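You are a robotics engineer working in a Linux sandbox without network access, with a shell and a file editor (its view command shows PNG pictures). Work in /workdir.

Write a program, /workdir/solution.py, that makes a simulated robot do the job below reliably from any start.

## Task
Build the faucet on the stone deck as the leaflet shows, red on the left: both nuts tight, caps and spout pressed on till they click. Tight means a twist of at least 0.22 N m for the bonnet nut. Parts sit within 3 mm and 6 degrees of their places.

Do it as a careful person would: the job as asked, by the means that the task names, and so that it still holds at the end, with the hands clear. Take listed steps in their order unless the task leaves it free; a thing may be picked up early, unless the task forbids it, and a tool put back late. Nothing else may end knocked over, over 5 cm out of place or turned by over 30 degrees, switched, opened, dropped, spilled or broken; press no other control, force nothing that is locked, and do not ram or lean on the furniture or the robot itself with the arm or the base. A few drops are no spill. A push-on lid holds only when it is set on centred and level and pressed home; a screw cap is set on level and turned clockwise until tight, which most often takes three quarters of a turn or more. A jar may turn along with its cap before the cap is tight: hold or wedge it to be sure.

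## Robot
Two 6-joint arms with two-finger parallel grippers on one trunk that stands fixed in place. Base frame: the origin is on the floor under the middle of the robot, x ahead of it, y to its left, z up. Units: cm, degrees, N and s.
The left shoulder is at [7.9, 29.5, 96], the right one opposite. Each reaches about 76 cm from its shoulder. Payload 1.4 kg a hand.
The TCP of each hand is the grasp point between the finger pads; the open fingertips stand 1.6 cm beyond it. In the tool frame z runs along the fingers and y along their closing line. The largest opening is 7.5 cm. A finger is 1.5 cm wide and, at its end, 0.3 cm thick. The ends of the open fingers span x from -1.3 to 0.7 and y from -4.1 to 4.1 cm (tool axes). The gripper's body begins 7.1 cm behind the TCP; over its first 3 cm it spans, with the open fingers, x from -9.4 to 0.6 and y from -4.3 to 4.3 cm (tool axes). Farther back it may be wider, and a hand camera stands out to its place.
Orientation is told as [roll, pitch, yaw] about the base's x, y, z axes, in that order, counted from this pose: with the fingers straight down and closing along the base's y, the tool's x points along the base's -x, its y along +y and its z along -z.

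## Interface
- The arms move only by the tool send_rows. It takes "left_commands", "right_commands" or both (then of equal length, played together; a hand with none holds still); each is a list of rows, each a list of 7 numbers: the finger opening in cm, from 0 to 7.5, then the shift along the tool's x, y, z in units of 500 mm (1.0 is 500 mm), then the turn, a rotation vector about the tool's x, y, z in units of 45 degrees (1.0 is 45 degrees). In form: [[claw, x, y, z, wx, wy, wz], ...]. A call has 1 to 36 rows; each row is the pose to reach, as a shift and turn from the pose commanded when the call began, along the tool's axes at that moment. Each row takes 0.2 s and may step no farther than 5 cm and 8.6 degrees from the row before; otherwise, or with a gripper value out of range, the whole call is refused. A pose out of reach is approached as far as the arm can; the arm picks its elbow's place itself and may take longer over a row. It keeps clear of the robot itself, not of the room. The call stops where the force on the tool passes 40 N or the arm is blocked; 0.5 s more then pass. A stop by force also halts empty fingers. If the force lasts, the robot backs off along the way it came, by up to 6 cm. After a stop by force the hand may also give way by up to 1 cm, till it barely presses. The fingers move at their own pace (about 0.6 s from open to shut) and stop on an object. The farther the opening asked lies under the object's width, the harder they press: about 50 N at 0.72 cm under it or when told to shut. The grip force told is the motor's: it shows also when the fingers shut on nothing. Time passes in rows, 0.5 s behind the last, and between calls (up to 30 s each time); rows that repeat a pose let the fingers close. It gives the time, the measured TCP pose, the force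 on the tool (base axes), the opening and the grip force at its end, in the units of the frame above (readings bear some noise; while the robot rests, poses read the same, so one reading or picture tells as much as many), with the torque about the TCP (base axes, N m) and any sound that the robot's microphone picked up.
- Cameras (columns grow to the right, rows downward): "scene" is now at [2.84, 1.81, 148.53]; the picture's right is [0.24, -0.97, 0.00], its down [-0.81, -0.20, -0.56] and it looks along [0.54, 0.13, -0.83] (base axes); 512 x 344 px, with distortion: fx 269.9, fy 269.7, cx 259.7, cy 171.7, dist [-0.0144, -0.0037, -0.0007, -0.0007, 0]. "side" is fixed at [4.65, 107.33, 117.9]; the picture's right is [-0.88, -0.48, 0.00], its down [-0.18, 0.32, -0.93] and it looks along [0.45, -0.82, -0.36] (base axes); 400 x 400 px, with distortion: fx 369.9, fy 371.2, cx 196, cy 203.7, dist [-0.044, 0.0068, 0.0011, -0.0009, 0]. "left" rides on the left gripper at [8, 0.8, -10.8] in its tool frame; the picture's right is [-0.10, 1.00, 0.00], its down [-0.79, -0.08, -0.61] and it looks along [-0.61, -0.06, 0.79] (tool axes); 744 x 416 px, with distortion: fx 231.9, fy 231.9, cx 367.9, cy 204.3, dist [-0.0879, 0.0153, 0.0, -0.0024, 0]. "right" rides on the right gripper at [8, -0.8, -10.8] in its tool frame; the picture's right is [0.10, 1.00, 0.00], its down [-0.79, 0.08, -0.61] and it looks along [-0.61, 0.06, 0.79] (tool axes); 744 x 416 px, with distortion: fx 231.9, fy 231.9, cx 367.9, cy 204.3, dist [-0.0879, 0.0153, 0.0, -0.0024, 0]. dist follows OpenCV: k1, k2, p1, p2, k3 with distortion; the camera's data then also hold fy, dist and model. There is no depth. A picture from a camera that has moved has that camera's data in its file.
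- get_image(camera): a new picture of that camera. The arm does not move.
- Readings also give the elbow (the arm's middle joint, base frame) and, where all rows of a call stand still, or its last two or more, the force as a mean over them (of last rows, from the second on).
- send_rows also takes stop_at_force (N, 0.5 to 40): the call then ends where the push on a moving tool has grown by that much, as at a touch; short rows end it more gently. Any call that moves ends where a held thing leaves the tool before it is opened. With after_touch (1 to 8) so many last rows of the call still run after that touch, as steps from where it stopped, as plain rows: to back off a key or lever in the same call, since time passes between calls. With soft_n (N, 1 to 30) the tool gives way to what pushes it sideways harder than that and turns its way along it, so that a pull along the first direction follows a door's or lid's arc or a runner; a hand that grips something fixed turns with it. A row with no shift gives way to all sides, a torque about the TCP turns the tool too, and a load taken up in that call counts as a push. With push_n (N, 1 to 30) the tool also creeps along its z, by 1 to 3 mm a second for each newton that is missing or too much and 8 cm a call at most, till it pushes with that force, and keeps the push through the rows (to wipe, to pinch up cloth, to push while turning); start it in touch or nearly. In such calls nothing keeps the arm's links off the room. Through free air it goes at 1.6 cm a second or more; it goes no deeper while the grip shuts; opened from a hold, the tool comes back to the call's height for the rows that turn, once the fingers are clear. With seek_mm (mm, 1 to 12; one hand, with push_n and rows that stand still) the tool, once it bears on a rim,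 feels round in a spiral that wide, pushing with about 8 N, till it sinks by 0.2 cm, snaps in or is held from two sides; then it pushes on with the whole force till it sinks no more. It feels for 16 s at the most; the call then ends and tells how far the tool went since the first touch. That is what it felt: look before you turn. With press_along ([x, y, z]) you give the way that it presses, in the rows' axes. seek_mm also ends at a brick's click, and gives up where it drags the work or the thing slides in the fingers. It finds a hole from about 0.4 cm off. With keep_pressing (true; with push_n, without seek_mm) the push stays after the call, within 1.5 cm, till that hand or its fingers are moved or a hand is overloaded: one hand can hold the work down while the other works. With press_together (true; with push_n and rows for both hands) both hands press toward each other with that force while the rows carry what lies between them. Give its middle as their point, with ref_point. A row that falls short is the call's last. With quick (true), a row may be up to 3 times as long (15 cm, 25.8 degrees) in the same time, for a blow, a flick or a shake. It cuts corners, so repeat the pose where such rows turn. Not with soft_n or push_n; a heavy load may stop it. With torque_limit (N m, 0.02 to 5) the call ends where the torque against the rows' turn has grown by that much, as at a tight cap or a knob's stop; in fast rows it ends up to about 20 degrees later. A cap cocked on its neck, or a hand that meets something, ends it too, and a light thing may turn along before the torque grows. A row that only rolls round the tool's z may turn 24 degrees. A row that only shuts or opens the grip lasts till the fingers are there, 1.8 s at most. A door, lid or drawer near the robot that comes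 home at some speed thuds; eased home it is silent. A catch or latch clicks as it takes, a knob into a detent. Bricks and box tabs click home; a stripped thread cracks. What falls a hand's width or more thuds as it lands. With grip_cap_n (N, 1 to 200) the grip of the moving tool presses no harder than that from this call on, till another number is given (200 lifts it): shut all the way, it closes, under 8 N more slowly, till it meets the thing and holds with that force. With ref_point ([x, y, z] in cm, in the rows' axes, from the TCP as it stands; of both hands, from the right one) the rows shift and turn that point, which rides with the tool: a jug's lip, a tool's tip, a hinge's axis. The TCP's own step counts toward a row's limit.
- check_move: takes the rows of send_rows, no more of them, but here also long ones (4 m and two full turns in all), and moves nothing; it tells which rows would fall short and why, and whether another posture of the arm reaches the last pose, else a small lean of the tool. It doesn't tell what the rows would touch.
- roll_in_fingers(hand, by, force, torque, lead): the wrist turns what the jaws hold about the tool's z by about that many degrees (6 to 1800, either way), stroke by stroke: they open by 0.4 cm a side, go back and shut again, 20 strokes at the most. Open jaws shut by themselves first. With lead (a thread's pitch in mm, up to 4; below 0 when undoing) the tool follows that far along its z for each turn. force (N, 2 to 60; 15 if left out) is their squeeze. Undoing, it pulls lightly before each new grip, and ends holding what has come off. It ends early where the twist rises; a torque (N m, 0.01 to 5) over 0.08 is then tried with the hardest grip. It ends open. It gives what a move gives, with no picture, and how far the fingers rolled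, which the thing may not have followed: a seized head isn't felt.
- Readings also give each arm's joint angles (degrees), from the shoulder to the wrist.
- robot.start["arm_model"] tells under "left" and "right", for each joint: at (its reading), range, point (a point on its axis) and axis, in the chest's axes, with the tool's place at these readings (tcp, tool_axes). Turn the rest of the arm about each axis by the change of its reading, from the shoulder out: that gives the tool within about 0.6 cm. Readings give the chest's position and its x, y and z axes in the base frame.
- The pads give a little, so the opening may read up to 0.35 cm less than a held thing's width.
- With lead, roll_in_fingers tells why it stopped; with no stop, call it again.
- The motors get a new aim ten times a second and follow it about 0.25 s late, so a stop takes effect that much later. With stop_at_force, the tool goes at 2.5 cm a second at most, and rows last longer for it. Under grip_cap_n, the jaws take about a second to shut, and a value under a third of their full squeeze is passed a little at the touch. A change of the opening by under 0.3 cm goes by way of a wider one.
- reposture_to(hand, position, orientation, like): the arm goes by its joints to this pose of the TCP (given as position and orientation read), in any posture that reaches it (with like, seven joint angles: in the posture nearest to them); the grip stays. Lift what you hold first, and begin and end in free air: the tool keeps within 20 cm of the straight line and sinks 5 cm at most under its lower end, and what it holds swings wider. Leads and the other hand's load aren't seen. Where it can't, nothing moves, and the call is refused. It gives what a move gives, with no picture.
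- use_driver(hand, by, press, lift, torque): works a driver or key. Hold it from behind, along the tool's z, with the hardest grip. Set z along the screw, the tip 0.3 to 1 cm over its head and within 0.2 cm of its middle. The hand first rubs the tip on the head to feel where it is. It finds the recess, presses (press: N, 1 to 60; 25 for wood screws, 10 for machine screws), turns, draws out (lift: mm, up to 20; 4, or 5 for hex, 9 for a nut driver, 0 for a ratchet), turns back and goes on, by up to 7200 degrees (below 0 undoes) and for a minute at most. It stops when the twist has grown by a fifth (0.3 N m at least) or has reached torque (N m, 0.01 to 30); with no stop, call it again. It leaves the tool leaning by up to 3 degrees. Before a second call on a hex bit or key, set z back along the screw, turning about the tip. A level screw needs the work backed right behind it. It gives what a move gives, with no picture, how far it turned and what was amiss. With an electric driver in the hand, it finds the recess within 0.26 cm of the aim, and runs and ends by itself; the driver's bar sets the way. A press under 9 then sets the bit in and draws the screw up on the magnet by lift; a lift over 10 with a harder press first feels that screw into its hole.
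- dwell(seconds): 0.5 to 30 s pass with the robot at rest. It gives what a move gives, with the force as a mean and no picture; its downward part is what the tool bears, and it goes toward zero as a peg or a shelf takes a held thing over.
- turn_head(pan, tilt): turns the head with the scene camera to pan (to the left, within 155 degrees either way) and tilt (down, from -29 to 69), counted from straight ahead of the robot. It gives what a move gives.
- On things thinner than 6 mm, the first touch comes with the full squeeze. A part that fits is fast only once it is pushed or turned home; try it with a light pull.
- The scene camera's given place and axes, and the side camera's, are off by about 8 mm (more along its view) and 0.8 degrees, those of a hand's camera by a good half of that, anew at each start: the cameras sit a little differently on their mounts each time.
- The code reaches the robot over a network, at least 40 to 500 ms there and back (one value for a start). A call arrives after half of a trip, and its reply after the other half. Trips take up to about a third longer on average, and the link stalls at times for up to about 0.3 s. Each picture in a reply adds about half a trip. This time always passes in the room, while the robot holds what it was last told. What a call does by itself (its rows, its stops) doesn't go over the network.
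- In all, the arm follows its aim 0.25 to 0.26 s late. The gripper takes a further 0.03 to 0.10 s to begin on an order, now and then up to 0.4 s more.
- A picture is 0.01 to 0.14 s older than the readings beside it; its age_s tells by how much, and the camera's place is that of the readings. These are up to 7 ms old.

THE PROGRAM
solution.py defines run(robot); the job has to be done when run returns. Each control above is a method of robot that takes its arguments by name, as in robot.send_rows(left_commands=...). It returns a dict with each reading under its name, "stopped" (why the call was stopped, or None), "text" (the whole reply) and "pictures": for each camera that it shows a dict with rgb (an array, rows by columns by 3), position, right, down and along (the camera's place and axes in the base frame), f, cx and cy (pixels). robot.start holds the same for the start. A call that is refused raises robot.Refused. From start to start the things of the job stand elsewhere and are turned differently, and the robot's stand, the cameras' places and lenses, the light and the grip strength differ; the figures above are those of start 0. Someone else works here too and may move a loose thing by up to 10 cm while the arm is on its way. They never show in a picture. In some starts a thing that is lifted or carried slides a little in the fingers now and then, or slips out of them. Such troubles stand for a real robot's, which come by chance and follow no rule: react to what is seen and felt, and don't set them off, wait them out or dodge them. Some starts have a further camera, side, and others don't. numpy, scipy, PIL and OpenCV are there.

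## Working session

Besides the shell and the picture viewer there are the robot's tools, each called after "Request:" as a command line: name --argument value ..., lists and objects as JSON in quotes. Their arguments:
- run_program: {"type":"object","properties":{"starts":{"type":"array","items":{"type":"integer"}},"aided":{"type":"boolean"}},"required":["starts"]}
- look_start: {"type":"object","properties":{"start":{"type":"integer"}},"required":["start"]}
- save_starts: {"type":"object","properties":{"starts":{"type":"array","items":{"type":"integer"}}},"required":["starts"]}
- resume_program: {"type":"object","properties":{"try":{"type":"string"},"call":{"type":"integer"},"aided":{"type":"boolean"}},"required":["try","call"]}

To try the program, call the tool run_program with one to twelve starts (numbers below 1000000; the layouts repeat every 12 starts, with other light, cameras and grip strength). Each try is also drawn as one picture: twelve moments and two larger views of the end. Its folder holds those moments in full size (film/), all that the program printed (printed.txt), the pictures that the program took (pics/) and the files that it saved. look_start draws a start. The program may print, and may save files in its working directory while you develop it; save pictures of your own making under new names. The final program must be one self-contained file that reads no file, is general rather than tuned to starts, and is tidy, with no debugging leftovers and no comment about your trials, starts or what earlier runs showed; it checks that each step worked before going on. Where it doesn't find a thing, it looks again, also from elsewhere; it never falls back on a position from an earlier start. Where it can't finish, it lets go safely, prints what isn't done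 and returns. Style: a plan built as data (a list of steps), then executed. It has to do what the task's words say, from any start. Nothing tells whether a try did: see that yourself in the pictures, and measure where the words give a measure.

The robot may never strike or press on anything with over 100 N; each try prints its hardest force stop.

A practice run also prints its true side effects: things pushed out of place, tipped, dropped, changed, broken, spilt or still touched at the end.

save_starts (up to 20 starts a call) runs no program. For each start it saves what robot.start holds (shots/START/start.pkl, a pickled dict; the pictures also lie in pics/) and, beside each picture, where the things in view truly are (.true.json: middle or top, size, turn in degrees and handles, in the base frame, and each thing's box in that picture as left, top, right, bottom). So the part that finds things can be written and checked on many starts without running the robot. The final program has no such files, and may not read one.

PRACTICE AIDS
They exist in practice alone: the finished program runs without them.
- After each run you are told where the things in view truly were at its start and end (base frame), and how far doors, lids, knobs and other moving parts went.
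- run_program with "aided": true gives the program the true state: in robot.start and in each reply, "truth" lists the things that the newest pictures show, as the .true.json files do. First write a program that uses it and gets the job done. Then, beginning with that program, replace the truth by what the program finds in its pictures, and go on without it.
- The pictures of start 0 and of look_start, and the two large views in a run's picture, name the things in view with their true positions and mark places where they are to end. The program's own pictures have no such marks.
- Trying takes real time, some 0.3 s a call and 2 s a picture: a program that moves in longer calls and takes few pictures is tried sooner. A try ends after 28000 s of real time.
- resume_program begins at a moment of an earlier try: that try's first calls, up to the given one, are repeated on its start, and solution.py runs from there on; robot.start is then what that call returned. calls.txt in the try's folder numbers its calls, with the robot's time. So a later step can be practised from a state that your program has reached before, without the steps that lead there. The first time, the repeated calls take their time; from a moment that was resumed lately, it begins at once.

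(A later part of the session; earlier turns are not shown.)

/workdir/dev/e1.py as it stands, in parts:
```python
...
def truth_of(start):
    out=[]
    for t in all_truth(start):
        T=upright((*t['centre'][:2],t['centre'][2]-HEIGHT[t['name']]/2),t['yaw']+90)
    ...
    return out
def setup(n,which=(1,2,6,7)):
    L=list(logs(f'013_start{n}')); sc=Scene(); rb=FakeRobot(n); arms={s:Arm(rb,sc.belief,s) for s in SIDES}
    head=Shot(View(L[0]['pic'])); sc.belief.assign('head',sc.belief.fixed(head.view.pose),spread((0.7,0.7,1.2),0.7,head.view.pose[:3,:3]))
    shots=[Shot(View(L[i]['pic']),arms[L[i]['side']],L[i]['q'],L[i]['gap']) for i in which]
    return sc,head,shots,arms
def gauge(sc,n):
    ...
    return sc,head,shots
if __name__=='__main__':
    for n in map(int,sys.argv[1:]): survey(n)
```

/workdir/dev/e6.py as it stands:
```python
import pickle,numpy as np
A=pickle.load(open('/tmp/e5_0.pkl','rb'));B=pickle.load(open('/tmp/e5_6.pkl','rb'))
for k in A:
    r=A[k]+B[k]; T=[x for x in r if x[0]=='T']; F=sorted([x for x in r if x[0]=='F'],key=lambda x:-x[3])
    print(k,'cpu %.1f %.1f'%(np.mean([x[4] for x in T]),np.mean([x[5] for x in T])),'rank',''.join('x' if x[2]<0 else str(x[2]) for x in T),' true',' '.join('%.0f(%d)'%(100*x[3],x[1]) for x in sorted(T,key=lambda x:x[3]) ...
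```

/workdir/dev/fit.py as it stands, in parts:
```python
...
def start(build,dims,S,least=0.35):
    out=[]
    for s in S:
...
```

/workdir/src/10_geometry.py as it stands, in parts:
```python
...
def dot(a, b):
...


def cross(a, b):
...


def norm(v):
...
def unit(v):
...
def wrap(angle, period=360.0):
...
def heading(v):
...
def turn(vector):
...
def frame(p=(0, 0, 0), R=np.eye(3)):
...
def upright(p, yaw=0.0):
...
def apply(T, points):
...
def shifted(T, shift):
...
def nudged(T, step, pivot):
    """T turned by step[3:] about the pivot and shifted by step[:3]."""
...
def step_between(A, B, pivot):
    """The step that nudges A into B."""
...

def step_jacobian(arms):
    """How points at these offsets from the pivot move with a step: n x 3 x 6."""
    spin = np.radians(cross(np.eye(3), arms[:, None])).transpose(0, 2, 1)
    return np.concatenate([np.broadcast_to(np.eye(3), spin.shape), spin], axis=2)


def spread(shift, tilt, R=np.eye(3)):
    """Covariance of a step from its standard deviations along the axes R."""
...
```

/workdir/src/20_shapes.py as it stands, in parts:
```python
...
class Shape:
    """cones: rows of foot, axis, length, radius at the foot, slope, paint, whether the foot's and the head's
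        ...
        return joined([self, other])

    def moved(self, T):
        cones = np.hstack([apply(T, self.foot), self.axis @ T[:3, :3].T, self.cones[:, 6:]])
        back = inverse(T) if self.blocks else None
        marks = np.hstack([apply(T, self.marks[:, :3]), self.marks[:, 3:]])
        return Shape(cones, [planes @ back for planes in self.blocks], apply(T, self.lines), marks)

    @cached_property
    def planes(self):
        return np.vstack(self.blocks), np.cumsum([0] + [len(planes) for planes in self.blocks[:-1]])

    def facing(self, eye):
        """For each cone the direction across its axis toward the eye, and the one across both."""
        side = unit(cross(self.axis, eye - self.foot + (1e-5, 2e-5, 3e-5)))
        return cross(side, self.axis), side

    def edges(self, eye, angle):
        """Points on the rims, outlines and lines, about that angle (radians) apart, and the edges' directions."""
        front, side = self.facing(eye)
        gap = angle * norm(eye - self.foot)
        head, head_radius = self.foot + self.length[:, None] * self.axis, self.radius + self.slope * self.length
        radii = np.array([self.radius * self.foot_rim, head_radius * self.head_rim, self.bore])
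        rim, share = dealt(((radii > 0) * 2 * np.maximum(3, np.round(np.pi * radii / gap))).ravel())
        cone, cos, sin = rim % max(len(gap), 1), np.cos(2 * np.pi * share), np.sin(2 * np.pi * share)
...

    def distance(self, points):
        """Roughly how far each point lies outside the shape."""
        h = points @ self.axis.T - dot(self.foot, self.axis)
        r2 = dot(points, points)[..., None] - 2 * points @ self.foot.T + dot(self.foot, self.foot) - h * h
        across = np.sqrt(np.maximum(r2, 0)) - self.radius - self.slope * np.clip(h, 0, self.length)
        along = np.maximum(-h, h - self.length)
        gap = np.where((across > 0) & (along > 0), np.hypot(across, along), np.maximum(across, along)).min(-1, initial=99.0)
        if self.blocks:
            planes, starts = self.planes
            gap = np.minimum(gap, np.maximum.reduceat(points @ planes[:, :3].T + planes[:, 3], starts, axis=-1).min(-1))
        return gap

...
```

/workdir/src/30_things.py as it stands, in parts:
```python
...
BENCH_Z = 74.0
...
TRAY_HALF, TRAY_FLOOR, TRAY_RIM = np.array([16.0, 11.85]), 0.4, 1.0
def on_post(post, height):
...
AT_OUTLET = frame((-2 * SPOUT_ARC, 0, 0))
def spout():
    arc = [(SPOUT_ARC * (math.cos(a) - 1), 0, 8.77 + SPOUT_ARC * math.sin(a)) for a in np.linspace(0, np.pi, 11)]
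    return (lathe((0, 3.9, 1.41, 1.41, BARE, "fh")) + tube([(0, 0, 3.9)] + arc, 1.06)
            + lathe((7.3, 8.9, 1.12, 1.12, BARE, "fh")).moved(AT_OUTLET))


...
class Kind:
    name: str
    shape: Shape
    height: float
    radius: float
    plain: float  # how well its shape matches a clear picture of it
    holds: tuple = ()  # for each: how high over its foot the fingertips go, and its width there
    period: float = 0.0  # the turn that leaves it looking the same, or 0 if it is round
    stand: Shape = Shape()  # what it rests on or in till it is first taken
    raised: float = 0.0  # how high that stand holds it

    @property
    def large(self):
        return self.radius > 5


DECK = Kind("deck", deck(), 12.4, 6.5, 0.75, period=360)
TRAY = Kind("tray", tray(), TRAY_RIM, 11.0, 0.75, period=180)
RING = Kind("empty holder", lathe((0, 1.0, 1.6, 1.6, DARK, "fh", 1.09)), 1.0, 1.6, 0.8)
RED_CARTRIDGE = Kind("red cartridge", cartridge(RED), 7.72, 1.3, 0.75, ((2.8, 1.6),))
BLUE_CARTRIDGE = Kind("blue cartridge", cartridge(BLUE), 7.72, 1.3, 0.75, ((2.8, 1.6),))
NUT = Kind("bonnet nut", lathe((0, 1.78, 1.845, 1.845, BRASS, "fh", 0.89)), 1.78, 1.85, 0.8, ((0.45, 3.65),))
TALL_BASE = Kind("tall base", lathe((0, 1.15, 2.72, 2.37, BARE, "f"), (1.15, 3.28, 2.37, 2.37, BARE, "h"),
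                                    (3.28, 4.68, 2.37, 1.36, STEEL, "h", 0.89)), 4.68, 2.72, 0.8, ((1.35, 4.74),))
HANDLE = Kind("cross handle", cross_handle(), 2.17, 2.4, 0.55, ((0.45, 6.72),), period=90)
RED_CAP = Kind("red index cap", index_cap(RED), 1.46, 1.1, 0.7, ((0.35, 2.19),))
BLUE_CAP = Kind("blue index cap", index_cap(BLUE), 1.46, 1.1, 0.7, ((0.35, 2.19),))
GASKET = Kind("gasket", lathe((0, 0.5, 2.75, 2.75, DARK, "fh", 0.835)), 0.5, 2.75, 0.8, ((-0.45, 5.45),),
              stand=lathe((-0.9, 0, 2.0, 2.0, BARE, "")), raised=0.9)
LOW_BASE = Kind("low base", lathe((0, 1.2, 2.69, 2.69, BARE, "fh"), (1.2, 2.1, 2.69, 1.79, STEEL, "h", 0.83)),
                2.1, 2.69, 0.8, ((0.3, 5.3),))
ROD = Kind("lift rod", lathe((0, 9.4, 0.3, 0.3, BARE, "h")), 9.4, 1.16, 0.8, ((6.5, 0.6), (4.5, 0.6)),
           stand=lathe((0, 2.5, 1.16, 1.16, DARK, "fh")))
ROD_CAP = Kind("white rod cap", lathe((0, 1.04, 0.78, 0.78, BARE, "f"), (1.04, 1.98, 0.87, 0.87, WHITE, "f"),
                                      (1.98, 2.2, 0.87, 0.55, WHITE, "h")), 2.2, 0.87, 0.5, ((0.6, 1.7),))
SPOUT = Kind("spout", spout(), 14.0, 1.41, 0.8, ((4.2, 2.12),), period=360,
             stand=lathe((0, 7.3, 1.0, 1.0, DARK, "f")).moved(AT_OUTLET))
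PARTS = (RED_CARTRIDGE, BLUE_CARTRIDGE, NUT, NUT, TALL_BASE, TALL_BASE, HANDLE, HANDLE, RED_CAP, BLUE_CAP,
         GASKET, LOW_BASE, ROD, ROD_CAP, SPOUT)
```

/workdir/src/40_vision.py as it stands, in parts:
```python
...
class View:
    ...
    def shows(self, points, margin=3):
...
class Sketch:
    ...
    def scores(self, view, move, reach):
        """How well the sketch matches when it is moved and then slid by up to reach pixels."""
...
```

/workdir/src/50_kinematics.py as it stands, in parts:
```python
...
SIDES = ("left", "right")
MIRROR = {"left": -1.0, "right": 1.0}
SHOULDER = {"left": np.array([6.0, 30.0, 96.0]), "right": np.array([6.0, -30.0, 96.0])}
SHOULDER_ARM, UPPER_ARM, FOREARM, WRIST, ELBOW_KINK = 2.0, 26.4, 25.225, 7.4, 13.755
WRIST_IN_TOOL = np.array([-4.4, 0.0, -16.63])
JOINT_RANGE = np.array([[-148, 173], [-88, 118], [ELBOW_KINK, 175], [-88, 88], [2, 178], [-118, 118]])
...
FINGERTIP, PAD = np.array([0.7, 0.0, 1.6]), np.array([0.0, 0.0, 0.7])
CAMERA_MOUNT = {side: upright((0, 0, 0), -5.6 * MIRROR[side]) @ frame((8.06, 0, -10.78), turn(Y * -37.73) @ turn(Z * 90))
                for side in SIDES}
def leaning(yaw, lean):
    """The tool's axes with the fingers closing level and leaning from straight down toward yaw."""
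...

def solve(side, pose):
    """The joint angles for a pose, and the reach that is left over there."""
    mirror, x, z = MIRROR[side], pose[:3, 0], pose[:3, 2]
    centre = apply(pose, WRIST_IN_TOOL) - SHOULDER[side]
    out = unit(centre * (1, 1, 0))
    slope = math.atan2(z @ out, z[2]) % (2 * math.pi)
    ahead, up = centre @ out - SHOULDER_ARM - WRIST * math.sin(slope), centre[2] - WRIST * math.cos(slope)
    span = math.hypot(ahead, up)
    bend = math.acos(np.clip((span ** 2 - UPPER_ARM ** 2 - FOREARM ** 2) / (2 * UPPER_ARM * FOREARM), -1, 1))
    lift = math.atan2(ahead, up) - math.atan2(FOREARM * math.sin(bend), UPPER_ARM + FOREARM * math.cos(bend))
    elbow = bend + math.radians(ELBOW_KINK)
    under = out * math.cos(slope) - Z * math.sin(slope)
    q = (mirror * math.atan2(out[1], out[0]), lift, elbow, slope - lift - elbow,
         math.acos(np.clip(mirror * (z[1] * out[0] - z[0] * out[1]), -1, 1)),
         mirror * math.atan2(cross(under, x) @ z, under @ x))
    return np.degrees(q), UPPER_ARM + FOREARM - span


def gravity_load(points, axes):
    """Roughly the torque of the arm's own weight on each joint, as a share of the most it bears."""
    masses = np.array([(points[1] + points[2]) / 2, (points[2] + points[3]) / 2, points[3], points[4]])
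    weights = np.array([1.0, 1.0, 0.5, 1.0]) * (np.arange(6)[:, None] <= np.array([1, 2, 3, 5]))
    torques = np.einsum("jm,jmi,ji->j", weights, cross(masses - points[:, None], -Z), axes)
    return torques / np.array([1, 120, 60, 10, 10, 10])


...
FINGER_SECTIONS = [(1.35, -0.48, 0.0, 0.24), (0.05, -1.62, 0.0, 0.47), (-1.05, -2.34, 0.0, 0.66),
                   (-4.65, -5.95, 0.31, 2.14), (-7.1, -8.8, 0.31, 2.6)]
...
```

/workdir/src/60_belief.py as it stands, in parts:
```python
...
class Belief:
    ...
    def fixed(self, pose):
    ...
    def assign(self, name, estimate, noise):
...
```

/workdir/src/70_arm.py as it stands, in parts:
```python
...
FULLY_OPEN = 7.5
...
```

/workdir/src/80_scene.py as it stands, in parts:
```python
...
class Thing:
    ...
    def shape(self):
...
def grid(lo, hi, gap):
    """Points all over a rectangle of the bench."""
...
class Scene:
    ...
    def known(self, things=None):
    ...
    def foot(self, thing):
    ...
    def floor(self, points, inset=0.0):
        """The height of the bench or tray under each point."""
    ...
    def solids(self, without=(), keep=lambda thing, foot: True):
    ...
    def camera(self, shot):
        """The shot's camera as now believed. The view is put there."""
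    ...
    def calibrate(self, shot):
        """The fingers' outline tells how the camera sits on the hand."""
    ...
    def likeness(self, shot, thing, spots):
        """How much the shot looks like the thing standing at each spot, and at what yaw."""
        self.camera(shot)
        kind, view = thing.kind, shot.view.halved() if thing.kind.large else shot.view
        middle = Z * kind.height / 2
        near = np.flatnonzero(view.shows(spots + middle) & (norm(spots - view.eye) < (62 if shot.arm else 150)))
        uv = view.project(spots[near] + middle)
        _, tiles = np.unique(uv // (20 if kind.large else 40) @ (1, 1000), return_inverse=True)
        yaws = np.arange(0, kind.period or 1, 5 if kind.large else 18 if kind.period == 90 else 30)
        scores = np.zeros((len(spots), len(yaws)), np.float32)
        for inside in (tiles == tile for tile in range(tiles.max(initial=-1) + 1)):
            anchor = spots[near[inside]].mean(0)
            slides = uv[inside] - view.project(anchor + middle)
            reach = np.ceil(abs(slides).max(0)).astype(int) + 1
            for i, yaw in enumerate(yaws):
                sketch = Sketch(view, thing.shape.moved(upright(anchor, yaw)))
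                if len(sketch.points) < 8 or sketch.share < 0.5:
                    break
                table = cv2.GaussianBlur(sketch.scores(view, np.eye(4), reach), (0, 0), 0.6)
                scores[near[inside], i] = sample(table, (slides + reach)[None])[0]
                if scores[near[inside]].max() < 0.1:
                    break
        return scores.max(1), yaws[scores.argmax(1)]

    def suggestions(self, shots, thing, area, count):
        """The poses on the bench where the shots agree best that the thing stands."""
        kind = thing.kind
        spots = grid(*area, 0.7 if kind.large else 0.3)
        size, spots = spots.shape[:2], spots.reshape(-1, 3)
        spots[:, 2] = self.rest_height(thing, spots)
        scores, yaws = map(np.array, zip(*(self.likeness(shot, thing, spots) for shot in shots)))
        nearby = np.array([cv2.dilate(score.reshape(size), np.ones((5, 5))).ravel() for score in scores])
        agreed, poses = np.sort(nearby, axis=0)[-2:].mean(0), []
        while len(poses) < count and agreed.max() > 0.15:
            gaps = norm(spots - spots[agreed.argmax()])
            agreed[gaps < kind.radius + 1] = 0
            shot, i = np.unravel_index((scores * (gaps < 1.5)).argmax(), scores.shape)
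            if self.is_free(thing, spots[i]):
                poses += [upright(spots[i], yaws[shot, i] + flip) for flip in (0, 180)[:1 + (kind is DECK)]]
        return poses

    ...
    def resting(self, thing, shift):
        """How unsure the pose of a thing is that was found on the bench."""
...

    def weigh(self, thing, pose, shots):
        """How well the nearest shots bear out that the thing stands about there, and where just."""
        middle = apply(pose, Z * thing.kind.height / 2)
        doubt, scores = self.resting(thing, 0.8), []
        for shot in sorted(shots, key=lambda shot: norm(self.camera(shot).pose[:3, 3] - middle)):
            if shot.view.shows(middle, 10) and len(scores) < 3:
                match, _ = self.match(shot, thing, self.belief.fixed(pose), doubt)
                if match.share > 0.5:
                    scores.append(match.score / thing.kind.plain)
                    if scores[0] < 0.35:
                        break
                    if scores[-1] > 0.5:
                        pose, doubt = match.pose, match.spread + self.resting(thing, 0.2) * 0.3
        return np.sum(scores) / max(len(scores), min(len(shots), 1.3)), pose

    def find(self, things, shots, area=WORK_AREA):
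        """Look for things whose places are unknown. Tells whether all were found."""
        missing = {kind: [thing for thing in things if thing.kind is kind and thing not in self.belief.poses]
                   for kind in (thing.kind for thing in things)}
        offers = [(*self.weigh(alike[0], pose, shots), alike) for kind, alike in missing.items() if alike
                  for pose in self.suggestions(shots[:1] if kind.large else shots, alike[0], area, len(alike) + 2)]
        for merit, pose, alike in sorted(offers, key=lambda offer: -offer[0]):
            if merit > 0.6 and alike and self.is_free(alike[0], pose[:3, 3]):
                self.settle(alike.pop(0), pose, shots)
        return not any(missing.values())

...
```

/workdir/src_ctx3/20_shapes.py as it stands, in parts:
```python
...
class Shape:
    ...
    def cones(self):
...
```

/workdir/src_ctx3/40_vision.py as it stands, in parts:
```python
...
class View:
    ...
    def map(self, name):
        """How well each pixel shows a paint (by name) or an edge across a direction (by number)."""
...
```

```bash
cd /workdir && python3 - <<'EOF'
p='/workdir/src/80_scene.py'; s=open(p).read()
a=s.index('    def weigh'); b=s.index('    def find')
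s=s[:a]+'''    def weigh(self, thing, pose, shots):
        """How well the nearest shots bear out that the thing stands about there, and where just."""
        middle = apply(pose, Z * thing.kind.height / 2)
        ranges = {shot: norm(self.camera(shot).pose[:3, 3] - middle) for shot in shots}
        doubt, merits, weights = self.resting(thing, 0.8), [], []
        for shot in sorted(shots, key=ranges.get):
            if shot.view.shows(middle, 10) and len(merits) < 3:
                match, _ = self.match(shot, thing, self.belief.fixed(pose), doubt)
                if match.share > 0.4:
                    merits.append(match.score / thing.kind.plain)
                    weights.append(match.share ** 2 / ranges[shot] ** 3)
                    if merits[-1] > 0.5:
                        pose, doubt = match.pose, match.spread + self.resting(thing, 0.2) * 0.3
        return np.average(merits, weights=weights) if merits else 0.0, pose

'''+s[b:]
s=s.replace("np.sort(nearby, axis=0)[-2:].mean(0), []","nearby.max(0) * 0.3 + np.sort(nearby, axis=0)[-2:].mean(0) * 0.7, []")
s=s.replace('''                if scores[near[inside]].max() < 0.1:
''','''                if scores[near[inside]].max() < 0.08:
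''')
open(p,'w').write(s)
s=open('dev/e1.py').read().replace("which=(1,2,6,7)","which=(1,2,4,6,7,9)"); open('dev/e1.py','w').write(s)
EOF
cd dev; (python3 e5.py 0 1 2 3 4 5 & python3 e5.py 6 7 8 9 10 11; wait); python3 e6.py
```

```text
red cartridge cpu 1.4 0.5 rank 000000000000  true 49(0) 56(3) 56(7) 58(11) med 62  false 53(10 blue cartridge) 52(6 blue cartridge) 51(7 blue cartridge)
blue cartridge cpu 1.3 0.5 rank 000001000000  true 32(4) 37(9) 47(5) 49(3) med 57  false 58(5 red cartridge) 58(5 red cartridge) 55(4 red cartridge)
bonnet nut cpu 1.3 0.4 rank 100110101001010101010101  true 49(3) 59(0) 75(3) 77(11) med 90  false 71(7 low base) 64(10 low base) 64(6 low base)
tall base cpu 1.2 0.4 rank 010110010110101001010101  true 55(11) 56(9) 61(1) 67(0) med 82  false 64(10 low base) 61(6 low base) 59(8 low base)
cross handle cpu 4.8 0.5 rank 01100130401x101010021010  true 29(3) 34(5) 38(1) 42(10) med 52  false 44(11 cross handle) 34(1 low base) 33(5 tall base)
red index cap cpu 1.2 0.3 rank 010010000001  true 59(5) 63(11) 64(1) 67(4) med 72  false 61(2 red cartridge) 59(10 red cartridge) 59(10 red cartridge)
blue index cap cpu 1.1 0.3 rank 000000000000  true 38(9) 64(1) 68(6) 69(4) med 73  false 53(7 red index cap) 52(0 blue cartridge) 52(0 blue cartridge)
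gasket cpu 1.1 0.4 rank 000x00000000  true 56(0) 60(5) 63(3) 75(11) med 83  false 57(6 tall base) 51(7 tall base) 50(6 [22. 11.])
low base cpu 1.2 0.4 rank 00120110100x  true 57(11) 67(3) 67(4) 72(5) med 77  false 65(2 tall base) 63(6 bonnet nut) 59(9 tall base)
lift rod cpu 1.2 0.4 rank 00000000000x  true 68(9) 78(1) 79(10) 80(4) med 81  false 65(0 [ 54. -11.]) 63(4 [ 55. -20.]) 62(2 [ 52. -22.])
white rod cap cpu 1.1 0.3 rank 100000000000  true 42(9) 55(0) 58(6) 64(1) med 69  false 52(3 low base) 52(3 low base) 51(11 red index cap)
spout cpu 9.5 0.7 rank 000001000100  true 34(3) 35(0) 59(5) 59(1) med 68  false 83(6 spout) 78(9 spout) 77(9 spout)
```

```bash
cd /workdir && python3 - <<'EOF'
p='/workdir/src/30_things.py'; s=open(p).read()
s=s.replace("7.72, 1.3, 0.75","7.72, 1.3, 0.58").replace("1.78, 1.85, 0.8,","1.78, 1.85, 0.8,").replace("2.17, 2.4, 0.55","2.17, 2.4, 0.5").replace("2.1, 2.69, 0.8","2.1, 2.69, 0.8").replace("2.2, 0.87, 0.5,","2.2, 0.87, 0.68,").replace("1.46, 1.1, 0.7,","1.46, 1.1, 0.75,").replace('11.0, 0.75','11.0, 0.7')
open(p,'w').write(s)
s=open('dev/e1.py').read().replace("which=(1,2,4,6,7,9)","which=(1,2,6,7)"); open('dev/e1.py','w').write(s)
EOF
cd dev; (python3 e1.py 0 1 2 3 4 5 & python3 e1.py 6 7 8 9 10 11; wait) | sort -n
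```

```text
0 cpu 0.5 11.2 3.5 25.4 TTTT med 0.12 
1 cpu 0.3 9.5 3.7 32.5 TTTT med 0.15 MISSING tall base
2 cpu 0.3 11.0 4.0 30.2 TTTT med 0.10 
3 cpu 0.3 8.1 2.8 29.4 TTTT med 0.19 
4 cpu 0.3 9.5 3.1 28.1 TTTT med 0.16 
5 cpu 0.3 8.9 3.2 15.5 TTTT med 0.11 MISSING cross handle
6 cpu 0.3 9.1 2.8 27.5 TTTT med 0.12 MISSING cross handle; white rod cap 0.54/0.0
7 cpu 0.2 8.0 2.9 30.4 TTTT med 0.14 MISSING blue cartridge
8 cpu 0.3 9.9 3.7 29.9 TTTT med 0.11 
9 cpu 0.3 7.4 3.1 29.1 TTTT med 0.12 MISSING empty holder; cross handle 0.10/-26.6; white rod cap 0.75/0.0
10 cpu 0.4 8.4 3.6 29.1 TTTT med 0.13 
11 cpu 0.3 10.0 3.7 19.2 TTTT med 0.15 MISSING empty holder; MISSING tall base
```

```bash
cd /workdir/runs; grep -n -E "^(7|8|9|10|11) (aim|miss)" 012_start10/printed.txt | cut -c1-210 | tail -28; grep -n -E "CLICK|PRESS|SEEK" 012_start18/printed.txt 012_start6/printed.txt | cut -c1-330; ls 012_start10 | head -20
```

```text
89:8 aim -35 at -34.2 [-6.9 -0.1 -0.1] [-0.13  0.06  0.1 ] 3.52 [] []
90:8 aim -45 at -44.7 [-8.4 -0.6 -0.1] [-0.05 -0.19  0.12] 3.52 [] []
91:8 aim -55 at -54.3 [-7.  -1.3  0.5] [-0.03  0.13  0.12] 3.52 [] []
94:9 aim 45 at 45.8 [ 4.7 -0.9  2.8] [-0.08 -0.12  0.13] 3.52 [] []
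95:9 aim 35 at 35.4 [ 6.5 -1.1  2.8] [-0.05  0.11  0.13] 3.52 [] []
96:9 aim 25 at 25.5 [ 5.6 -0.6  3.1] [0.02 0.18 0.1 ] 3.52 [] []
97:9 aim 15 at 15.5 [ 6.  -1.   3.2] [-0.04  0.17  0.11] 3.52 [] []
98:9 aim 5 at 5.6 [-8.4  0.3 -0.4] [-0.1  -0.27  0.1 ] 3.52 [] []
99:9 aim -5 at -4.3 [1.5 0.1 0. ] [-0.12 -0.11  0.12] 3.52 [] []
100:9 aim -15 at -14.5 [ 4.6 -0.8  0.9] [-0.06  0.14  0.12] 3.52 [] []
101:9 aim -25 at -24.1 [-4.5 -0.7 -0.1] [-0.1   0.08  0.11] 3.52 [] []
102:9 aim -35 at -34.6 [-6.4 -1.3 -0.7] [ 0.07 -0.2   0.09] 3.52 [] []
103:9 aim -45 at -44.3 [-6.3 -2.   0.8] [0.11 0.02 0.1 ] 3.52 [] []
104:9 aim -55 at -54.4 [-6.7 -2.1  0.5] [ 0.2  -0.05  0.16] 3.52 [] []
107:10 aim 45 at 46.6 [-2.5 -0.7  1.8] [ 0.02 -0.15  0.28] 3.52 [] []
109:10 aim 35 at 38.1 [ 5.6 -2.6  3.4] [0.12 0.04 0.59] 3.52 [] []
111:10 aim 25 at 29.9 [ 6.2 -2.1  2.2] [0.13 0.06 0.95] 3.56 [] []
113:10 aim 15 at 19.8 [ 6.1 -1.5  2.1] [0.12 0.18 0.9 ] 3.64 [] []
115:10 aim 5 at 7.5 [ 1.  -1.7  0. ] [0.14 0.03 0.46] 3.56 [] []
117:10 aim -5 at -1.2 [ 2.1 -2.   1. ] [0.12 0.07 0.69] 3.48 [] []
119:10 aim -15 at -14.0 [ 1.  -2.9 -3.2] [ 0.03 -0.18  0.21] 0.4 [] []
121:10 aim -25 at -24.3 [-2.6 -3.8 -4.1] [ 0.06 -0.26  0.31] 0.4 [] []
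123:10 aim -35 at -34.9 [-3.8 -4.2 -0.3] [-0.03 -0.24  0.25] 0.4 [] []
125:10 aim -45 at -45.4 [-2.5 -7.6  0.3] [0.24 0.11 0.23] 0.36 [] []
127:10 aim -55 at -55.3 [-3.6 -7.7  1.6] [0.2  0.08 0.24] 0.36 [] []
131:11 aim 45 at 48.4 [ 5.5 -2.5  4.3] [0.08 0.08 0.67] 3.52 [] []
133:11 aim 35 at 40.6 [-2.  -1.5  1.3] [0.07 0.19 1.09] 3.64 [] []
135:11 aim 25 at 30.2 [ 3.5 -2.2  1. ] [0.17 0.12 0.95] 3.68 [] []
012_start18/printed.txt:26:PRESS None [] foot [ 0.19  0.08 -0.22] [-3.4 -1.8 11.1] 1.54 t 38.9
012_start18/printed.txt:52:PRESS None [] foot [1.78 1.09 4.21] [10.1  5.6  9. ] 0.0 t 79.3
012_start18/printed.txt:55:SEEK None ['the right tool went since the first touch: [0.19, 0.35, -0.38]'] foot [1.78 1.6  3.81] [ 2.9 -0.4  6.8] 0.0 t 96.9
012_start18/printed.txt:81:PRESS None [] foot [-0.1   0.05  4.63] [-4.2 -2.8  6.8] 2.81 t 129.2
012_start18/printed.txt:84:CLICK14 None [] foot [0.01 0.03 4.57] [-4.7 -3.9 15.3] 2.8 t 132.6
012_start18/printed.txt:86:CLICK20 None [] foot [-0.    0.04  4.46] [-9.7 -7.4 17.3] 2.8 t 135.7
012_start18/printed.txt:88:CLICK28 None [] foot [-0.04  0.02  4.16] [-5.9 -5.4 27.9] 2.8 t 138.9
012_start18/printed.txt:113:PRESS None [] foot [0.51 0.32 6.92] [ 0.7  0.2 12.9] 2.06 t 170.6
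012_start18/printed.txt:116:CLICK14 None [] foot [0.6  0.41 6.9 ] [-7.2 -4.4 13.9] 2.06 t 174.0
012_start18/printed.txt:118:CLICK20 None [] foot [0.59 0.49 6.76] [-7.2 -4.9 22.2] 2.06 t 177.1
012_start18/printed.txt:120:CLICK28 None ['heard: snap'] foot [0.63 0.67 5.92] [-10.8  -7.4  28.2] 2.06 t 180.2
012_start6/printed.txt:26:PRESS None [] foot [ 0.24 -0.07  6.  ] [-2.1 -0.4  6.1] 5.26 t 39.0
012_start6/printed.txt:29:SEEK None ['the left tool went since the first touch: [-0.16, 0.17, -0.4]'] foot [0.16 0.13 5.58] [-6.1  2.3  5.5] 5.26 t 56.3
012_start6/printed.txt:55:PRESS None [] foot [ 1.3  -0.44  2.48] [-1.6  0.7  7.6] 5.26 t 88.8
012_start6/printed.txt:84:PRESS None [] foot [0.05 0.1  2.56] [3.9 2.9 9.4] 0.47 t 132.3
012_start6/printed.txt:110:PRESS None [] foot [0.19 0.17 9.15] [5.7 4.7 6.8] 1.58 t 163.3
012_start6/printed.txt:113:SEEK stopped in row 5 (right hand): it sank and bears again, or is held from two sides; the commanded pose is now the measured one ['the right tool went since the first touch: [0.04, 0.31, -0.93]', 'stopped in row 5 (right hand): it sank and bears again, or is held from two sides; the commanded pose is
012_start6/printed.txt:116:CLICK14 None [] foot [0.61 0.74 7.77] [-1.4 -2.7 14.8] 1.58 t 173.7
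012_start6/printed.txt:118:CLICK20 None [] foot [0.64 0.8  7.57] [-7.  -5.7 20.4] 1.58 t 176.6
012_start6/printed.txt:120:CLICK28 None ['heard: snap'] foot [0.69 0.85 6.7 ] [-13.6 -10.4  27.2] 1.58 t 179.4
012_start6/printed.txt:146:PRESS None [] foot [0.14 0.24 1.19] [1.  0.3 3.7] 0.0 t 209.3
012_start6/printed.txt:149:CLICK14 None [] foot [ 0.02  0.17 -4.72] [ 1.1 -0.8  3.9] 0.0 t 212.3
012_start6/printed.txt:151:CLICK20 None [] foot [ 3.08  3.18 -7.09] [-0.4  1.2 11.9] 0.0 t 215.2
012_start6/printed.txt:153:CLICK28 None [] foot [ 3.33  3.57 -8.29] [ 0.1  2.  28.6] 0.0 t 218.0
calls.txt
film
film.png
log.pkl
pics
printed.txt
solution.py
state_bonnet_nut_1.pkl
state_red_cartridge.pkl
state_stroke0.pkl
state_stroke1.pkl
state_stroke10.pkl
state_stroke2.pkl
state_stroke3.pkl
state_stroke4.pkl
state_stroke5.pkl
state_stroke6.pkl
state_stroke7.pkl
state_stroke8.pkl
state_stroke9.pkl
```

```bash
cd /workdir && python3 - <<'EOF'
p='/workdir/src/50_kinematics.py'; s=open(p).read()
a=s.index('def solve('); b=s.index('def gravity_load')
s=s[:a]+'''def solve(side, poses):
    """The joint angles for a pose, or for each of many, and the reach that is left over there."""
    mirror, x, z = MIRROR[side], poses[..., :3, 0], poses[..., :3, 2]
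    centre = poses[..., :3, :3] @ WRIST_IN_TOOL + poses[..., :3, 3] - SHOULDER[side]
    out = unit(centre * (1, 1, 0))
    slope = np.arctan2(dot(z, out), z[..., 2]) % (2 * np.pi)
    ahead, up = dot(centre, out) - SHOULDER_ARM - WRIST * np.sin(slope), centre[..., 2] - WRIST * np.cos(slope)
    span = np.hypot(ahead, up)
    bend = np.arccos(np.clip((span ** 2 - UPPER_ARM ** 2 - FOREARM ** 2) / (2 * UPPER_ARM * FOREARM), -1, 1))
    lift = np.arctan2(ahead, up) - np.arctan2(FOREARM * np.sin(bend), UPPER_ARM + FOREARM * np.cos(bend))
    elbow = bend + math.radians(ELBOW_KINK)
    under = out * np.cos(slope)[..., None] - Z * np.sin(slope)[..., None]
    q = (mirror * np.arctan2(out[..., 1], out[..., 0]), lift, elbow, slope - lift - elbow,
         np.arccos(np.clip(mirror * cross(out, z)[..., 2], -1, 1)), mirror * np.arctan2(dot(cross(under, x), z), dot(under, x)))
    return np.degrees(np.stack(q, axis=-1)), UPPER_ARM + FOREARM - span


def strain(side, poses):
    """How ill a pose suits the arm: endless if it is beyond its reach or its joints' ranges."""
    q, spare = solve(side, poses)
    fits = (spare > 0.8) & ((q > JOINT_RANGE[:, 0] + 7) & (q < JOINT_RANGE[:, 1] - 7)).all(-1) & (abs(q[..., 4] - 90) < 65)
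    return np.where(fits, 6 / np.maximum(spare, 0.1) + ((q[..., 4] - 90) / 50) ** 2 + (q[..., 5] / 100) ** 2, np.inf)


def outward(side, point):
    return unit((point - SHOULDER[side]) * (1, 1, 0))


def within_reach(side, pose, spare=2.0):
    """The pose, drawn in toward the shoulder as far as it must be."""
    while solve(side, pose)[1] < spare and norm((pose[:3, 3] - SHOULDER[side])[:2]) > 15:
        pose = shifted(pose, -0.3 * outward(side, pose[:3, 3]))
    return pose


def polar(side, bearing, radius, height, lean):
    return frame(SHOULDER[side] * (1, 1, 0) + turn(Z * bearing) @ (radius, 0, height), leaning(bearing, lean))


def hand_yaw(pose):
    return heading(cross(pose[:3, 1], Z))


'''+s[b:]
s+='''

def chain(a, b):
    """Balls (x, y, z, radius) from a to b, close enough to stand for a rod."""
    a, b = np.array(a, float), np.array(b, float)
    return np.linspace(a, b, math.ceil(norm(b[:3] - a[:3]) / max(0.45, (a[3] + b[3]) / 2)) + 1)


@lru_cache(64)
def hand_balls(side, *gaps):
    """Balls that fill the hand, its camera and the wrist, with the fingers at each of these openings."""
    rods = []
    for z, back, inner, outer in FINGER_SECTIONS:
        r = (outer - inner) / 2
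        rods.append([(0.66 - r, inner + r, z, r), (back / 2, inner + 0.8 * r, z, 0.8 * r), (back + r / 2, inner + r / 2, z, r / 2)])
    finger = np.vstack([chain(*ends) for near, far in zip(rods, rods[1:]) for ends in zip(near, far)]
                       + [chain((-0.15, 0.1, 1.5, 0.1), (0.3, 0.1, 1.5, 0.1))])
    balls = [(finger + (0, gap / 2, 0, 0)) * (1, sign, 1, 1) for gap in gaps for sign in (1, -1)]
    balls += [chain((x, -2.8, -8.6, 1.9), (x, 2.8, -8.6, 1.9)) for x in np.linspace(-7.9, -0.9, 4)]
    cube = apply(CAMERA_MOUNT[side], list(itertools.product((-1.0, 0, 1.0), (-1.0, 1.0), (-2.3, -0.3))))
    return np.vstack(balls + [np.c_[cube, np.full(len(cube), 0.45)], chain((0, 0, -11.6, 1.0), (8.8, 0, -11.6, 1.0)),
                              chain((-4.4, 0, -11, 3.5), (-4.4, 0, -29, 4.0))])
'''
open(p,'w').write(s)

p='/workdir/src/10_geometry.py'; s=open(p).read()
s=s.replace('''def step_jacobian(''','''def line(A, B, gap=2.5):
    """Poses along the straight way from A to B, without A."""
    step = step_between(A, B, A[:3, 3])
    count = math.ceil(max(norm(step[:3]) / gap, norm(step[3:]) / 8) + 1e-6)
    return [nudged(A, step * k / count, A[:3, 3]) for k in range(1, count + 1)]


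def step_jacobian(''')
open(p,'w').write(s)

p='/workdir/src/20_shapes.py'; s=open(p).read()
s=s.replace('''    def distance(self''','''    @cached_property
    def skin(self):
        """Points all over the cones."""
        front, side = self.facing(np.array([97.0, 61.0, 13.0]))
        phi, height = np.arange(8)[:, None, None, None] * np.pi / 4, np.outer(np.linspace(0, 1, 4), self.length)[..., None]
        radius = self.radius[:, None] + self.slope[:, None] * height
        return (self.foot + height * self.axis + radius * (np.cos(phi) * front + np.sin(phi) * side)).reshape(-1, 3)

    def distance(self''')
open(p,'w').write(s)
EOF
cat > src/85_planning.py <<'EOF'


# ----------------------------------------------------------------------------------------------
# Planning: which arm takes a part in which way, and how the hand gets there.
# ----------------------------------------------------------------------------------------------

LEANS = (12, 22, 30, 36, 41, 45, 49, 52, 56, 60, 65, 71, 78)
SPIN_STEP = 7.5
SPINS = np.arange(0, 360, SPIN_STEP)
SPUN = np.array([upright(0, spin) for spin in SPINS])


@dataclass(frozen=True)
class Grip:
    """The fingers close level on a part of this width, leaning from its axis, their tips that high over its foot."""
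    lean: float
    tip: float
    width: float

    @property
    def opening(self):
        return min(self.width + 1.8, FULLY_OPEN)

    @cached_property
    def pose(self):
        R = leaning(0, self.lean)
        return frame(Z * (self.tip + (R @ (PAD - FINGERTIP))[2]) - R @ PAD, R)


@dataclass
class Hold:
    """An arm with its grip, spun about the part's axis. The open hand comes from above, or head on."""
    side: str
    grip: Grip
    spin: float
    head_on: bool = False

    def hand(self, part, back=0.0):
        pose = part @ upright(0, self.spin) @ self.grip.pose
        return shifted(pose, back * self.way(pose))

    def way(self, hand):
        return -hand[:3, 2] if self.head_on else Z


def clearances(obstacles, poses, balls):
    """For each pose of the hand and each of its balls: the room to the obstacles, and the height over the bench."""
    poses = np.array(poses)
    points = balls[:, :3] @ poses[:, :3, :3].transpose(0, 2, 1) + poses[:, None, :3, 3]
    return obstacles.distance(points) - balls[:, 3], points[..., 2] - balls[:, 3] - BENCH_Z


class Site:
    """A pose of a part, and what it costs to hold it there: by side, grip and spin.
    The costs begin as the arms' strain; the want of room is added for those that are examined."""

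    def __init__(self, scene, thing, pose, taking, holds=None):
        self.kind, self.pose, self.taking = thing.kind, pose, taking
        self.grips = [Grip(lean, *hold) for hold in holds or thing.kind.holds for lean in LEANS]
        hands = pose @ SPUN @ np.array([grip.pose for grip in self.grips])[:, None]
        leans = np.array([[0.3 * (grip.lean / 35) ** 2] for grip in self.grips])
        self.costs = np.array([strain(side, hands) + leans for side in SIDES])
        if taking and thing.kind is HANDLE:
            self.costs[..., SPINS % 90 > 0] = np.inf
        self.others = scene.solids([thing], lambda other, foot: other.kind.large or norm(foot - pose[:3, 3]) < 35)
        self.own = thing.shape.moved(pose) if taking else Shape()
        self.floor = scene.floor(pose[:3, 3]) - BENCH_Z
        self.examined = {}

    def examine(self, index):
        """The hold at this index, with its cost made final."""
        if index not in self.examined:
            side, grip = SIDES[index[0]], self.grips[index[1]]
            holds = [Hold(side, grip, SPINS[index[2]], head_on) for head_on in (False, True)]
            costs = [self.crowding(holds[0], self.others, grip.width, (grip.width + grip.opening) / 2, grip.opening)]
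            if self.taking and np.isfinite(costs[0]):
                costs = [costs[0] + self.crowding(holds[0], self.own, grip.opening),
                         costs[0] + self.crowding(holds[1], self.own + self.others, grip.opening) + 0.3]
            self.costs[index] += min(costs)
            self.examined[index] = holds[np.argmin(costs)]
        return self.examined[index]

    def crowding(self, hold, obstacles, *gaps):
        balls = hand_balls(hold.side, *gaps)
        room, height = clearances(obstacles, [hold.hand(self.pose, back) for back in (0, 1, 2.2, 3.6, 5.2, 7)], balls)
        room, tips = room.min(0), balls[:, 2] > -1.5
        rest = min(room[~tips].min(), height[0, ~tips].min() - self.floor)
        if room[tips].min() < 0.03 or rest < 0.1:
            return np.inf
        return 6 * max(0.8 - room[tips].min(), 0) ** 2 + 2 * max(1.3 - rest, 0) ** 2


def best_carry(source, target, misfit, bound=np.inf):
    """The cheapest holds at the two sites with one arm and grip. misfit is the cost by the change of spin."""
    turned = misfit[(np.arange(len(SPINS)) - np.arange(len(SPINS))[:, None]) % len(SPINS)]

    def totals(where):
        return source.costs[where][..., None] + 1.3 * target.costs[where][..., None, :] + turned

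    table = totals(...)
    while table.min() < bound:
        side, grip, i, j = np.unravel_index(table.argmin(), table.shape)
        ends = (source, (side, grip, i)), (target, (side, grip, j))
        fresh = [(site, index) for site, index in ends if index not in site.examined]
        if not fresh:
            return table.min(), *(site.examine(index) for site, index in ends)
        fresh[0][0].examine(fresh[0][1])
        table[side, grip] = totals((side, grip))
    return np.inf, None, None


def misfits(kind):
    """What it costs to set a part on its post turned by each spin. The spout can be swivelled afterwards."""
    if not kind.period:
        return np.zeros(len(SPINS))
    off = abs(wrap(SPINS, kind.period))
    return np.where(off < 1, 0, 5 + off / 40 if kind is SPOUT else np.inf)


def free_spots(scene, thing):
    """Open places on or between the trays, where a part can be put down: the roomiest first."""
    spots = grid(*WORK_AREA, 2.0).reshape(-1, 3)
    corners = [apply(scene.pose(tray), (*(TRAY_HALF - 3) * signs, 0))[:2]
               for tray in scene.known(scene.trays) for signs in itertools.product((-1, 1), repeat=2)]
    if corners:
        spots = spots[(np.c_[spots[:, :2], np.ones(len(spots))] @ ConvexHull(corners).equations.T).max(1) < 0]
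    spots[:, 2] = scene.floor(spots)
    others = scene.solids([thing])
    room = np.min([others.distance(spots + Z * height) for height in (0.3, 2.0, 5.5)], axis=0) - thing.kind.radius
    chosen = []
    while room.max(initial=0) > 1.5:
        chosen.append(spots[room.argmax()])
        room[norm(spots - chosen[-1]) < 7] = 0
    return chosen


@dataclass
class Leg:
    """One carry of a part: to its seat, or else to a spot on the bench."""
    cost: float
    take: Hold
    put: Hold
    spot: np.ndarray = None


def plan_leg(scene, thing, seat):
    """The next carry on the part's way to its seat. It is put down in between if that makes both carries easier."""
    pose, fits = scene.pose(thing), misfits(thing.kind)
    source, target = Site(scene, thing, pose, True), Site(scene, thing, seat, False)
    best = Leg(*best_carry(source, target, fits))
    for spot in free_spots(scene, thing) if best.cost > 9 and thing.kind.stands else ():
        cost, take, put = best_carry(source, Site(scene, thing, frame(spot), False), np.zeros(len(SPINS)), best.cost - 5)
        if take:
            onward = Site(scene, thing, upright(spot, put.spin - take.spin), True)
            cost += 3 + best_carry(onward, target, fits, best.cost - cost - 3)[0]
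            if cost < best.cost:
                best = Leg(cost, take, put, spot)
    return best if best.take else None


def plan_stroke(scene, thing, wanted):
    """A hold on a part that sits on its post, and how much of the wanted turn can be made from it."""
    pose = scene.pose(thing)
    source, swept = Site(scene, thing, pose, True), Site(scene, thing, pose, False)
    steps = round(min(abs(wanted), 120) / SPIN_STEP)
    best = np.inf, None, 0.0
    for index in map(tuple, np.argwhere(source.costs < 8)):
        costs = []
        for k in range(steps + 1):
            at = *index[:2], (index[2] + k * int(np.sign(wanted))) % len(SPINS)
            site = swept if k else source
            if site.costs[at] < 8:
                site.examine(at)
            if site.costs[at] > 8 + 4 * (k == 0):
                break
            costs.append(site.costs[at])
            cost = max(costs) + 5 * max(steps, 1) / (k + 1e-3 if steps else 1) + 2 * (k < steps)
            if cost < best[0]:
                best = cost, source.examine(index), wanted if k == steps and abs(wanted) <= 120 else math.copysign(k * SPIN_STEP, wanted)
    return best[1:]


def plan_way(obstacles, side, start, goal, balls):
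    """Straight stretches from start to goal that keep clear: as few and as low as will do. None if there are none."""
    def room(poses):
        return np.minimum(*clearances(obstacles, poses, balls)).min(1)

    ends, best = room([start, goal]), (-0.8, None)
    for rise in (None, 0, 3, 6, 10, 15, 21):
        stops = [start, goal]
        if rise is not None:
            level = max(start[2, 3], goal[2, 3]) + rise
            stops[1:1] = [within_reach(side, shifted(end, Z * (level - end[2, 3]))) for end in stops if level > end[2, 3] + 0.5]
        poses = np.array([pose for a, b in zip(stops, stops[1:]) for pose in line(a, b)])
        q, spare = solve(side, poses)
        if spare.min() > 0.3 and ((q > JOINT_RANGE[:, 0] + 2) & (q < JOINT_RANGE[:, 1] - 2)).all():
            wanted = [end - 0.2 + 0.3 * norm((poses[:, :3, 3] - pose[:3, 3])[:, :2]) for end, pose in zip(ends, (start, goal))]
            spare_room = (room(poses) - np.minimum(3.0, np.minimum(*wanted))).min()
            if spare_room > 0:
                return stops[1:]
            best = max(best, (spare_room, stops[1:]), key=lambda option: option[0])
    return best[1]
EOF
python3 - <<'EOF'
p='/workdir/src/30_things.py'; s=open(p).read()
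s=s.replace('''holds it

''','''holds it
    stands: bool = True  # whether it can be put down on the bench
    squeeze: float = 200.0  # the hardest grip that it takes, in N

''',1)
s=s.replace('''"")), raised=0.9)''','''"")), raised=0.9, squeeze=12.0)''').replace('''DARK, "fh")))
ROD_CAP''','''DARK, "fh")), stands=False)
ROD_CAP''').replace('''.moved(AT_OUTLET))
PARTS''','''.moved(AT_OUTLET), stands=False)
PARTS''')
open(p,'w').write(s)
EOF
cat > dev/p1.py <<'EOF'
from e1 import *
SEATS=[(RED_CARTRIDGE,'hot',0),(BLUE_CARTRIDGE,'cold',0),(NUT,'hot',1.4),(NUT,'cold',1.4),(TALL_BASE,'hot',0),(TALL_BASE,'cold',0),(HANDLE,'hot',4.8),(HANDLE,'cold',4.8),(RED_CAP,'hot',7),(BLUE_CAP,'cold',7),(GASKET,'shank',0.8),(LOW_BASE,'shank',0.5),(ROD,'guide',0),(ROD_CAP,'guide',8.4),(SPOUT,'shank',2.6)]
def true_scene(n):
    path=f'/workdir/dev/cache_{n}.pkl'
    if not os.path.exists(path):
        sc,head,shots,arms=setup(n)
        for s in shots: sc.calibrate(s)
        sc.find([sc.deck],[head]+shots); sc.find(sc.trays,[head]+shots); sc.find(sc.rings+[t for t in sc.parts if t.kind in (GASKET,ROD,NUT)],[head]+shots); G=gauge(sc,n)
        pickle.dump([[G@sc.pose(t) for t in sc.known(ts)] for ts in (sc.trays,sc.rings)],open(path,'wb'))
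    sc=Scene(); trays,rings=pickle.load(open(path,'rb')); put=lambda t,T:sc.belief.assign(t,sc.belief.fixed(T),spread(0.1,0.1))
    for t,T in list(zip(sc.trays,trays))+list(zip(sc.rings,rings)): put(t,T)
    for name,T in truth_of(n): put([t for t in sc.things if t.kind.name==name and t not in sc.belief.poses][0],T)
    return sc,put
def desc(h,T):
    H=h.hand(T); q,sp=solve(h.side,H); return f"{h.side[0].upper()}{h.grip.lean}/{sp:.1f}/{wrap(hand_yaw(H)-heading(outward(h.side,T[:3,3]))):.0f}"+('z' if h.head_on else '')
def dry(n,sc=None,put=None):
    if sc is None: sc,put=true_scene(n)
    D=sc.pose(sc.deck); out=[]; t0=time.process_time()
    for kind,post,h in SEATS:
        seat=D@on_post(post,h); other=(D@on_post('cold',0))[:3,3]
        th=min([t for t in sc.parts if t.kind is kind and not t.fitted],key=lambda t:norm(sc.foot(t)-seat[:3,3])-norm(sc.foot(t)-other)); txt=''.join(w[0] for w in kind.name.split())+':'
        for k in range(3):
            leg=plan_leg(sc,th,seat)
            if leg is None: txt+='NONE'; break
            T=seat if leg.spot is None else frame(leg.spot)
            if leg.cost>9 or leg.spot is not None or k: txt+=f"{desc(leg.take,sc.pose(th))}>{desc(leg.put,T)}({leg.cost:.0f}) "
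            if th.on_stand: sc.empty_stands+=kind.stand.moved(sc.pose(th)); th.on_stand=False
            put(th,T@upright(0,leg.put.spin-leg.take.spin))
            if leg.spot is None: break
        if kind is NUT:
            hold,a=plan_stroke(sc,th,-1000); txt+=f"turn {desc(hold,sc.pose(th))} {a:.0f}" if hold else 'NOTURN'
        if kind is SPOUT and leg:
            for k in range(5):
                err=wrap(heading(seat[:3,0])-heading(sc.pose(th)[:3,0]))
                if abs(err)<2: break
                hold,a=plan_stroke(sc,th,err); txt+=f" swivel {desc(hold,sc.pose(th))} {a:.0f}" if hold else 'NOTURN'
                put(th,sc.pose(th)@upright(0,a))
        if th.on_stand: sc.empty_stands+=kind.stand.moved(sc.pose(th)); th.on_stand=False
        put(th,seat); th.fitted=True
        if not txt.endswith(':'): out.append(txt.strip())
    print(n,f'cpu {time.process_time()-t0:.0f} |',' | '.join(out),flush=True)
if __name__=='__main__':
    for n in map(int,sys.argv[1:]): dry(n)
EOF
cd dev; (python3 p1.py 0 1 2 3 4 5 & python3 p1.py 6 7 8 9 10 11; wait) 2>&1 | sort -n
```

```text
0 cpu 18 | bn:turn L30/5.6/58 -120 | bn:turn L36/6.0/58 -120 | lb:NONE | s:NONE
1 cpu 23 | bn:turn L52/6.0/57 -120 | bn:turn L56/5.0/47 -90 | tb:NONE | lb:NONE | wrc:R22/20.3/-0>R22/16.3/-1(8) L49/17.0/2>L49/5.6/-1(4) | s:NONE
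2 cpu 37 | bn:turn L22/6.5/57 -120 | bn:turn L45/6.0/57 -120 | lb:NONE | s:R65/3.9/67z>R65/4.3/31(12)
3 cpu 34 | bn:turn L22/6.0/60 -120 | bn:turn L30/5.8/61 -120 | ric:NONE | lb:NONE | s:NONE
4 cpu 38 | bn:turn L30/7.2/59 -120 | bn:turn L49/5.3/58 -120 | lb:NONE | s:R65/3.9/67z>R65/2.2/34(14)
5 cpu 54 | bn:turn L49/4.2/63 -120 | bn:turn L12/15.5/59 -120 | lb:NONE | s:R65/5.7/60z>R65/1.9/9(22)  swivel R78/5.0/9z -0 swivel R78/5.0/9z -0 swivel R78/5.0/9z -0 swivel R78/5.0/9z -0 swivel R78/5.0/9z -0
6 cpu 27 | bn:turn L22/6.1/57 -120 | bn:turn R45/5.6/57 -120 | lb:NONE | s:R65/3.4/76z>R65/9.7/34(12)
7 cpu 27 | bn:turn L30/6.5/58 -120 | bn:turn L49/5.0/57 -120 | lb:NONE | s:R65/2.3/72z>R65/5.4/32(13)
8 cpu 46 | bc:NONE | bn:turn L22/6.2/60 -120 | bn:turn R49/4.7/60 -120 | lb:NONE | s:R65/4.6/70z>R65/9.1/30(11)
9 cpu 47 | bn:turn L65/2.0/63 -120 | bn:turn R78/4.1/49 -98 | lb:NONE | wrc:NONE | s:NONE
10 cpu 38 | bn:turn L12/7.5/60 -120 | bn:turn L36/5.4/61 -120 | lb:NONE | wrc:R12/16.0/1>R12/18.5/-1(6) L36/17.3/1>L36/9.2/3(2) | s:R65/8.7/66z>R65/4.5/34(11)
11 cpu 21 | bn:turn L30/5.1/62 -120 | bn:turn L49/4.2/61 -120 | tb:NONE | lb:NONE | s:NONE
```

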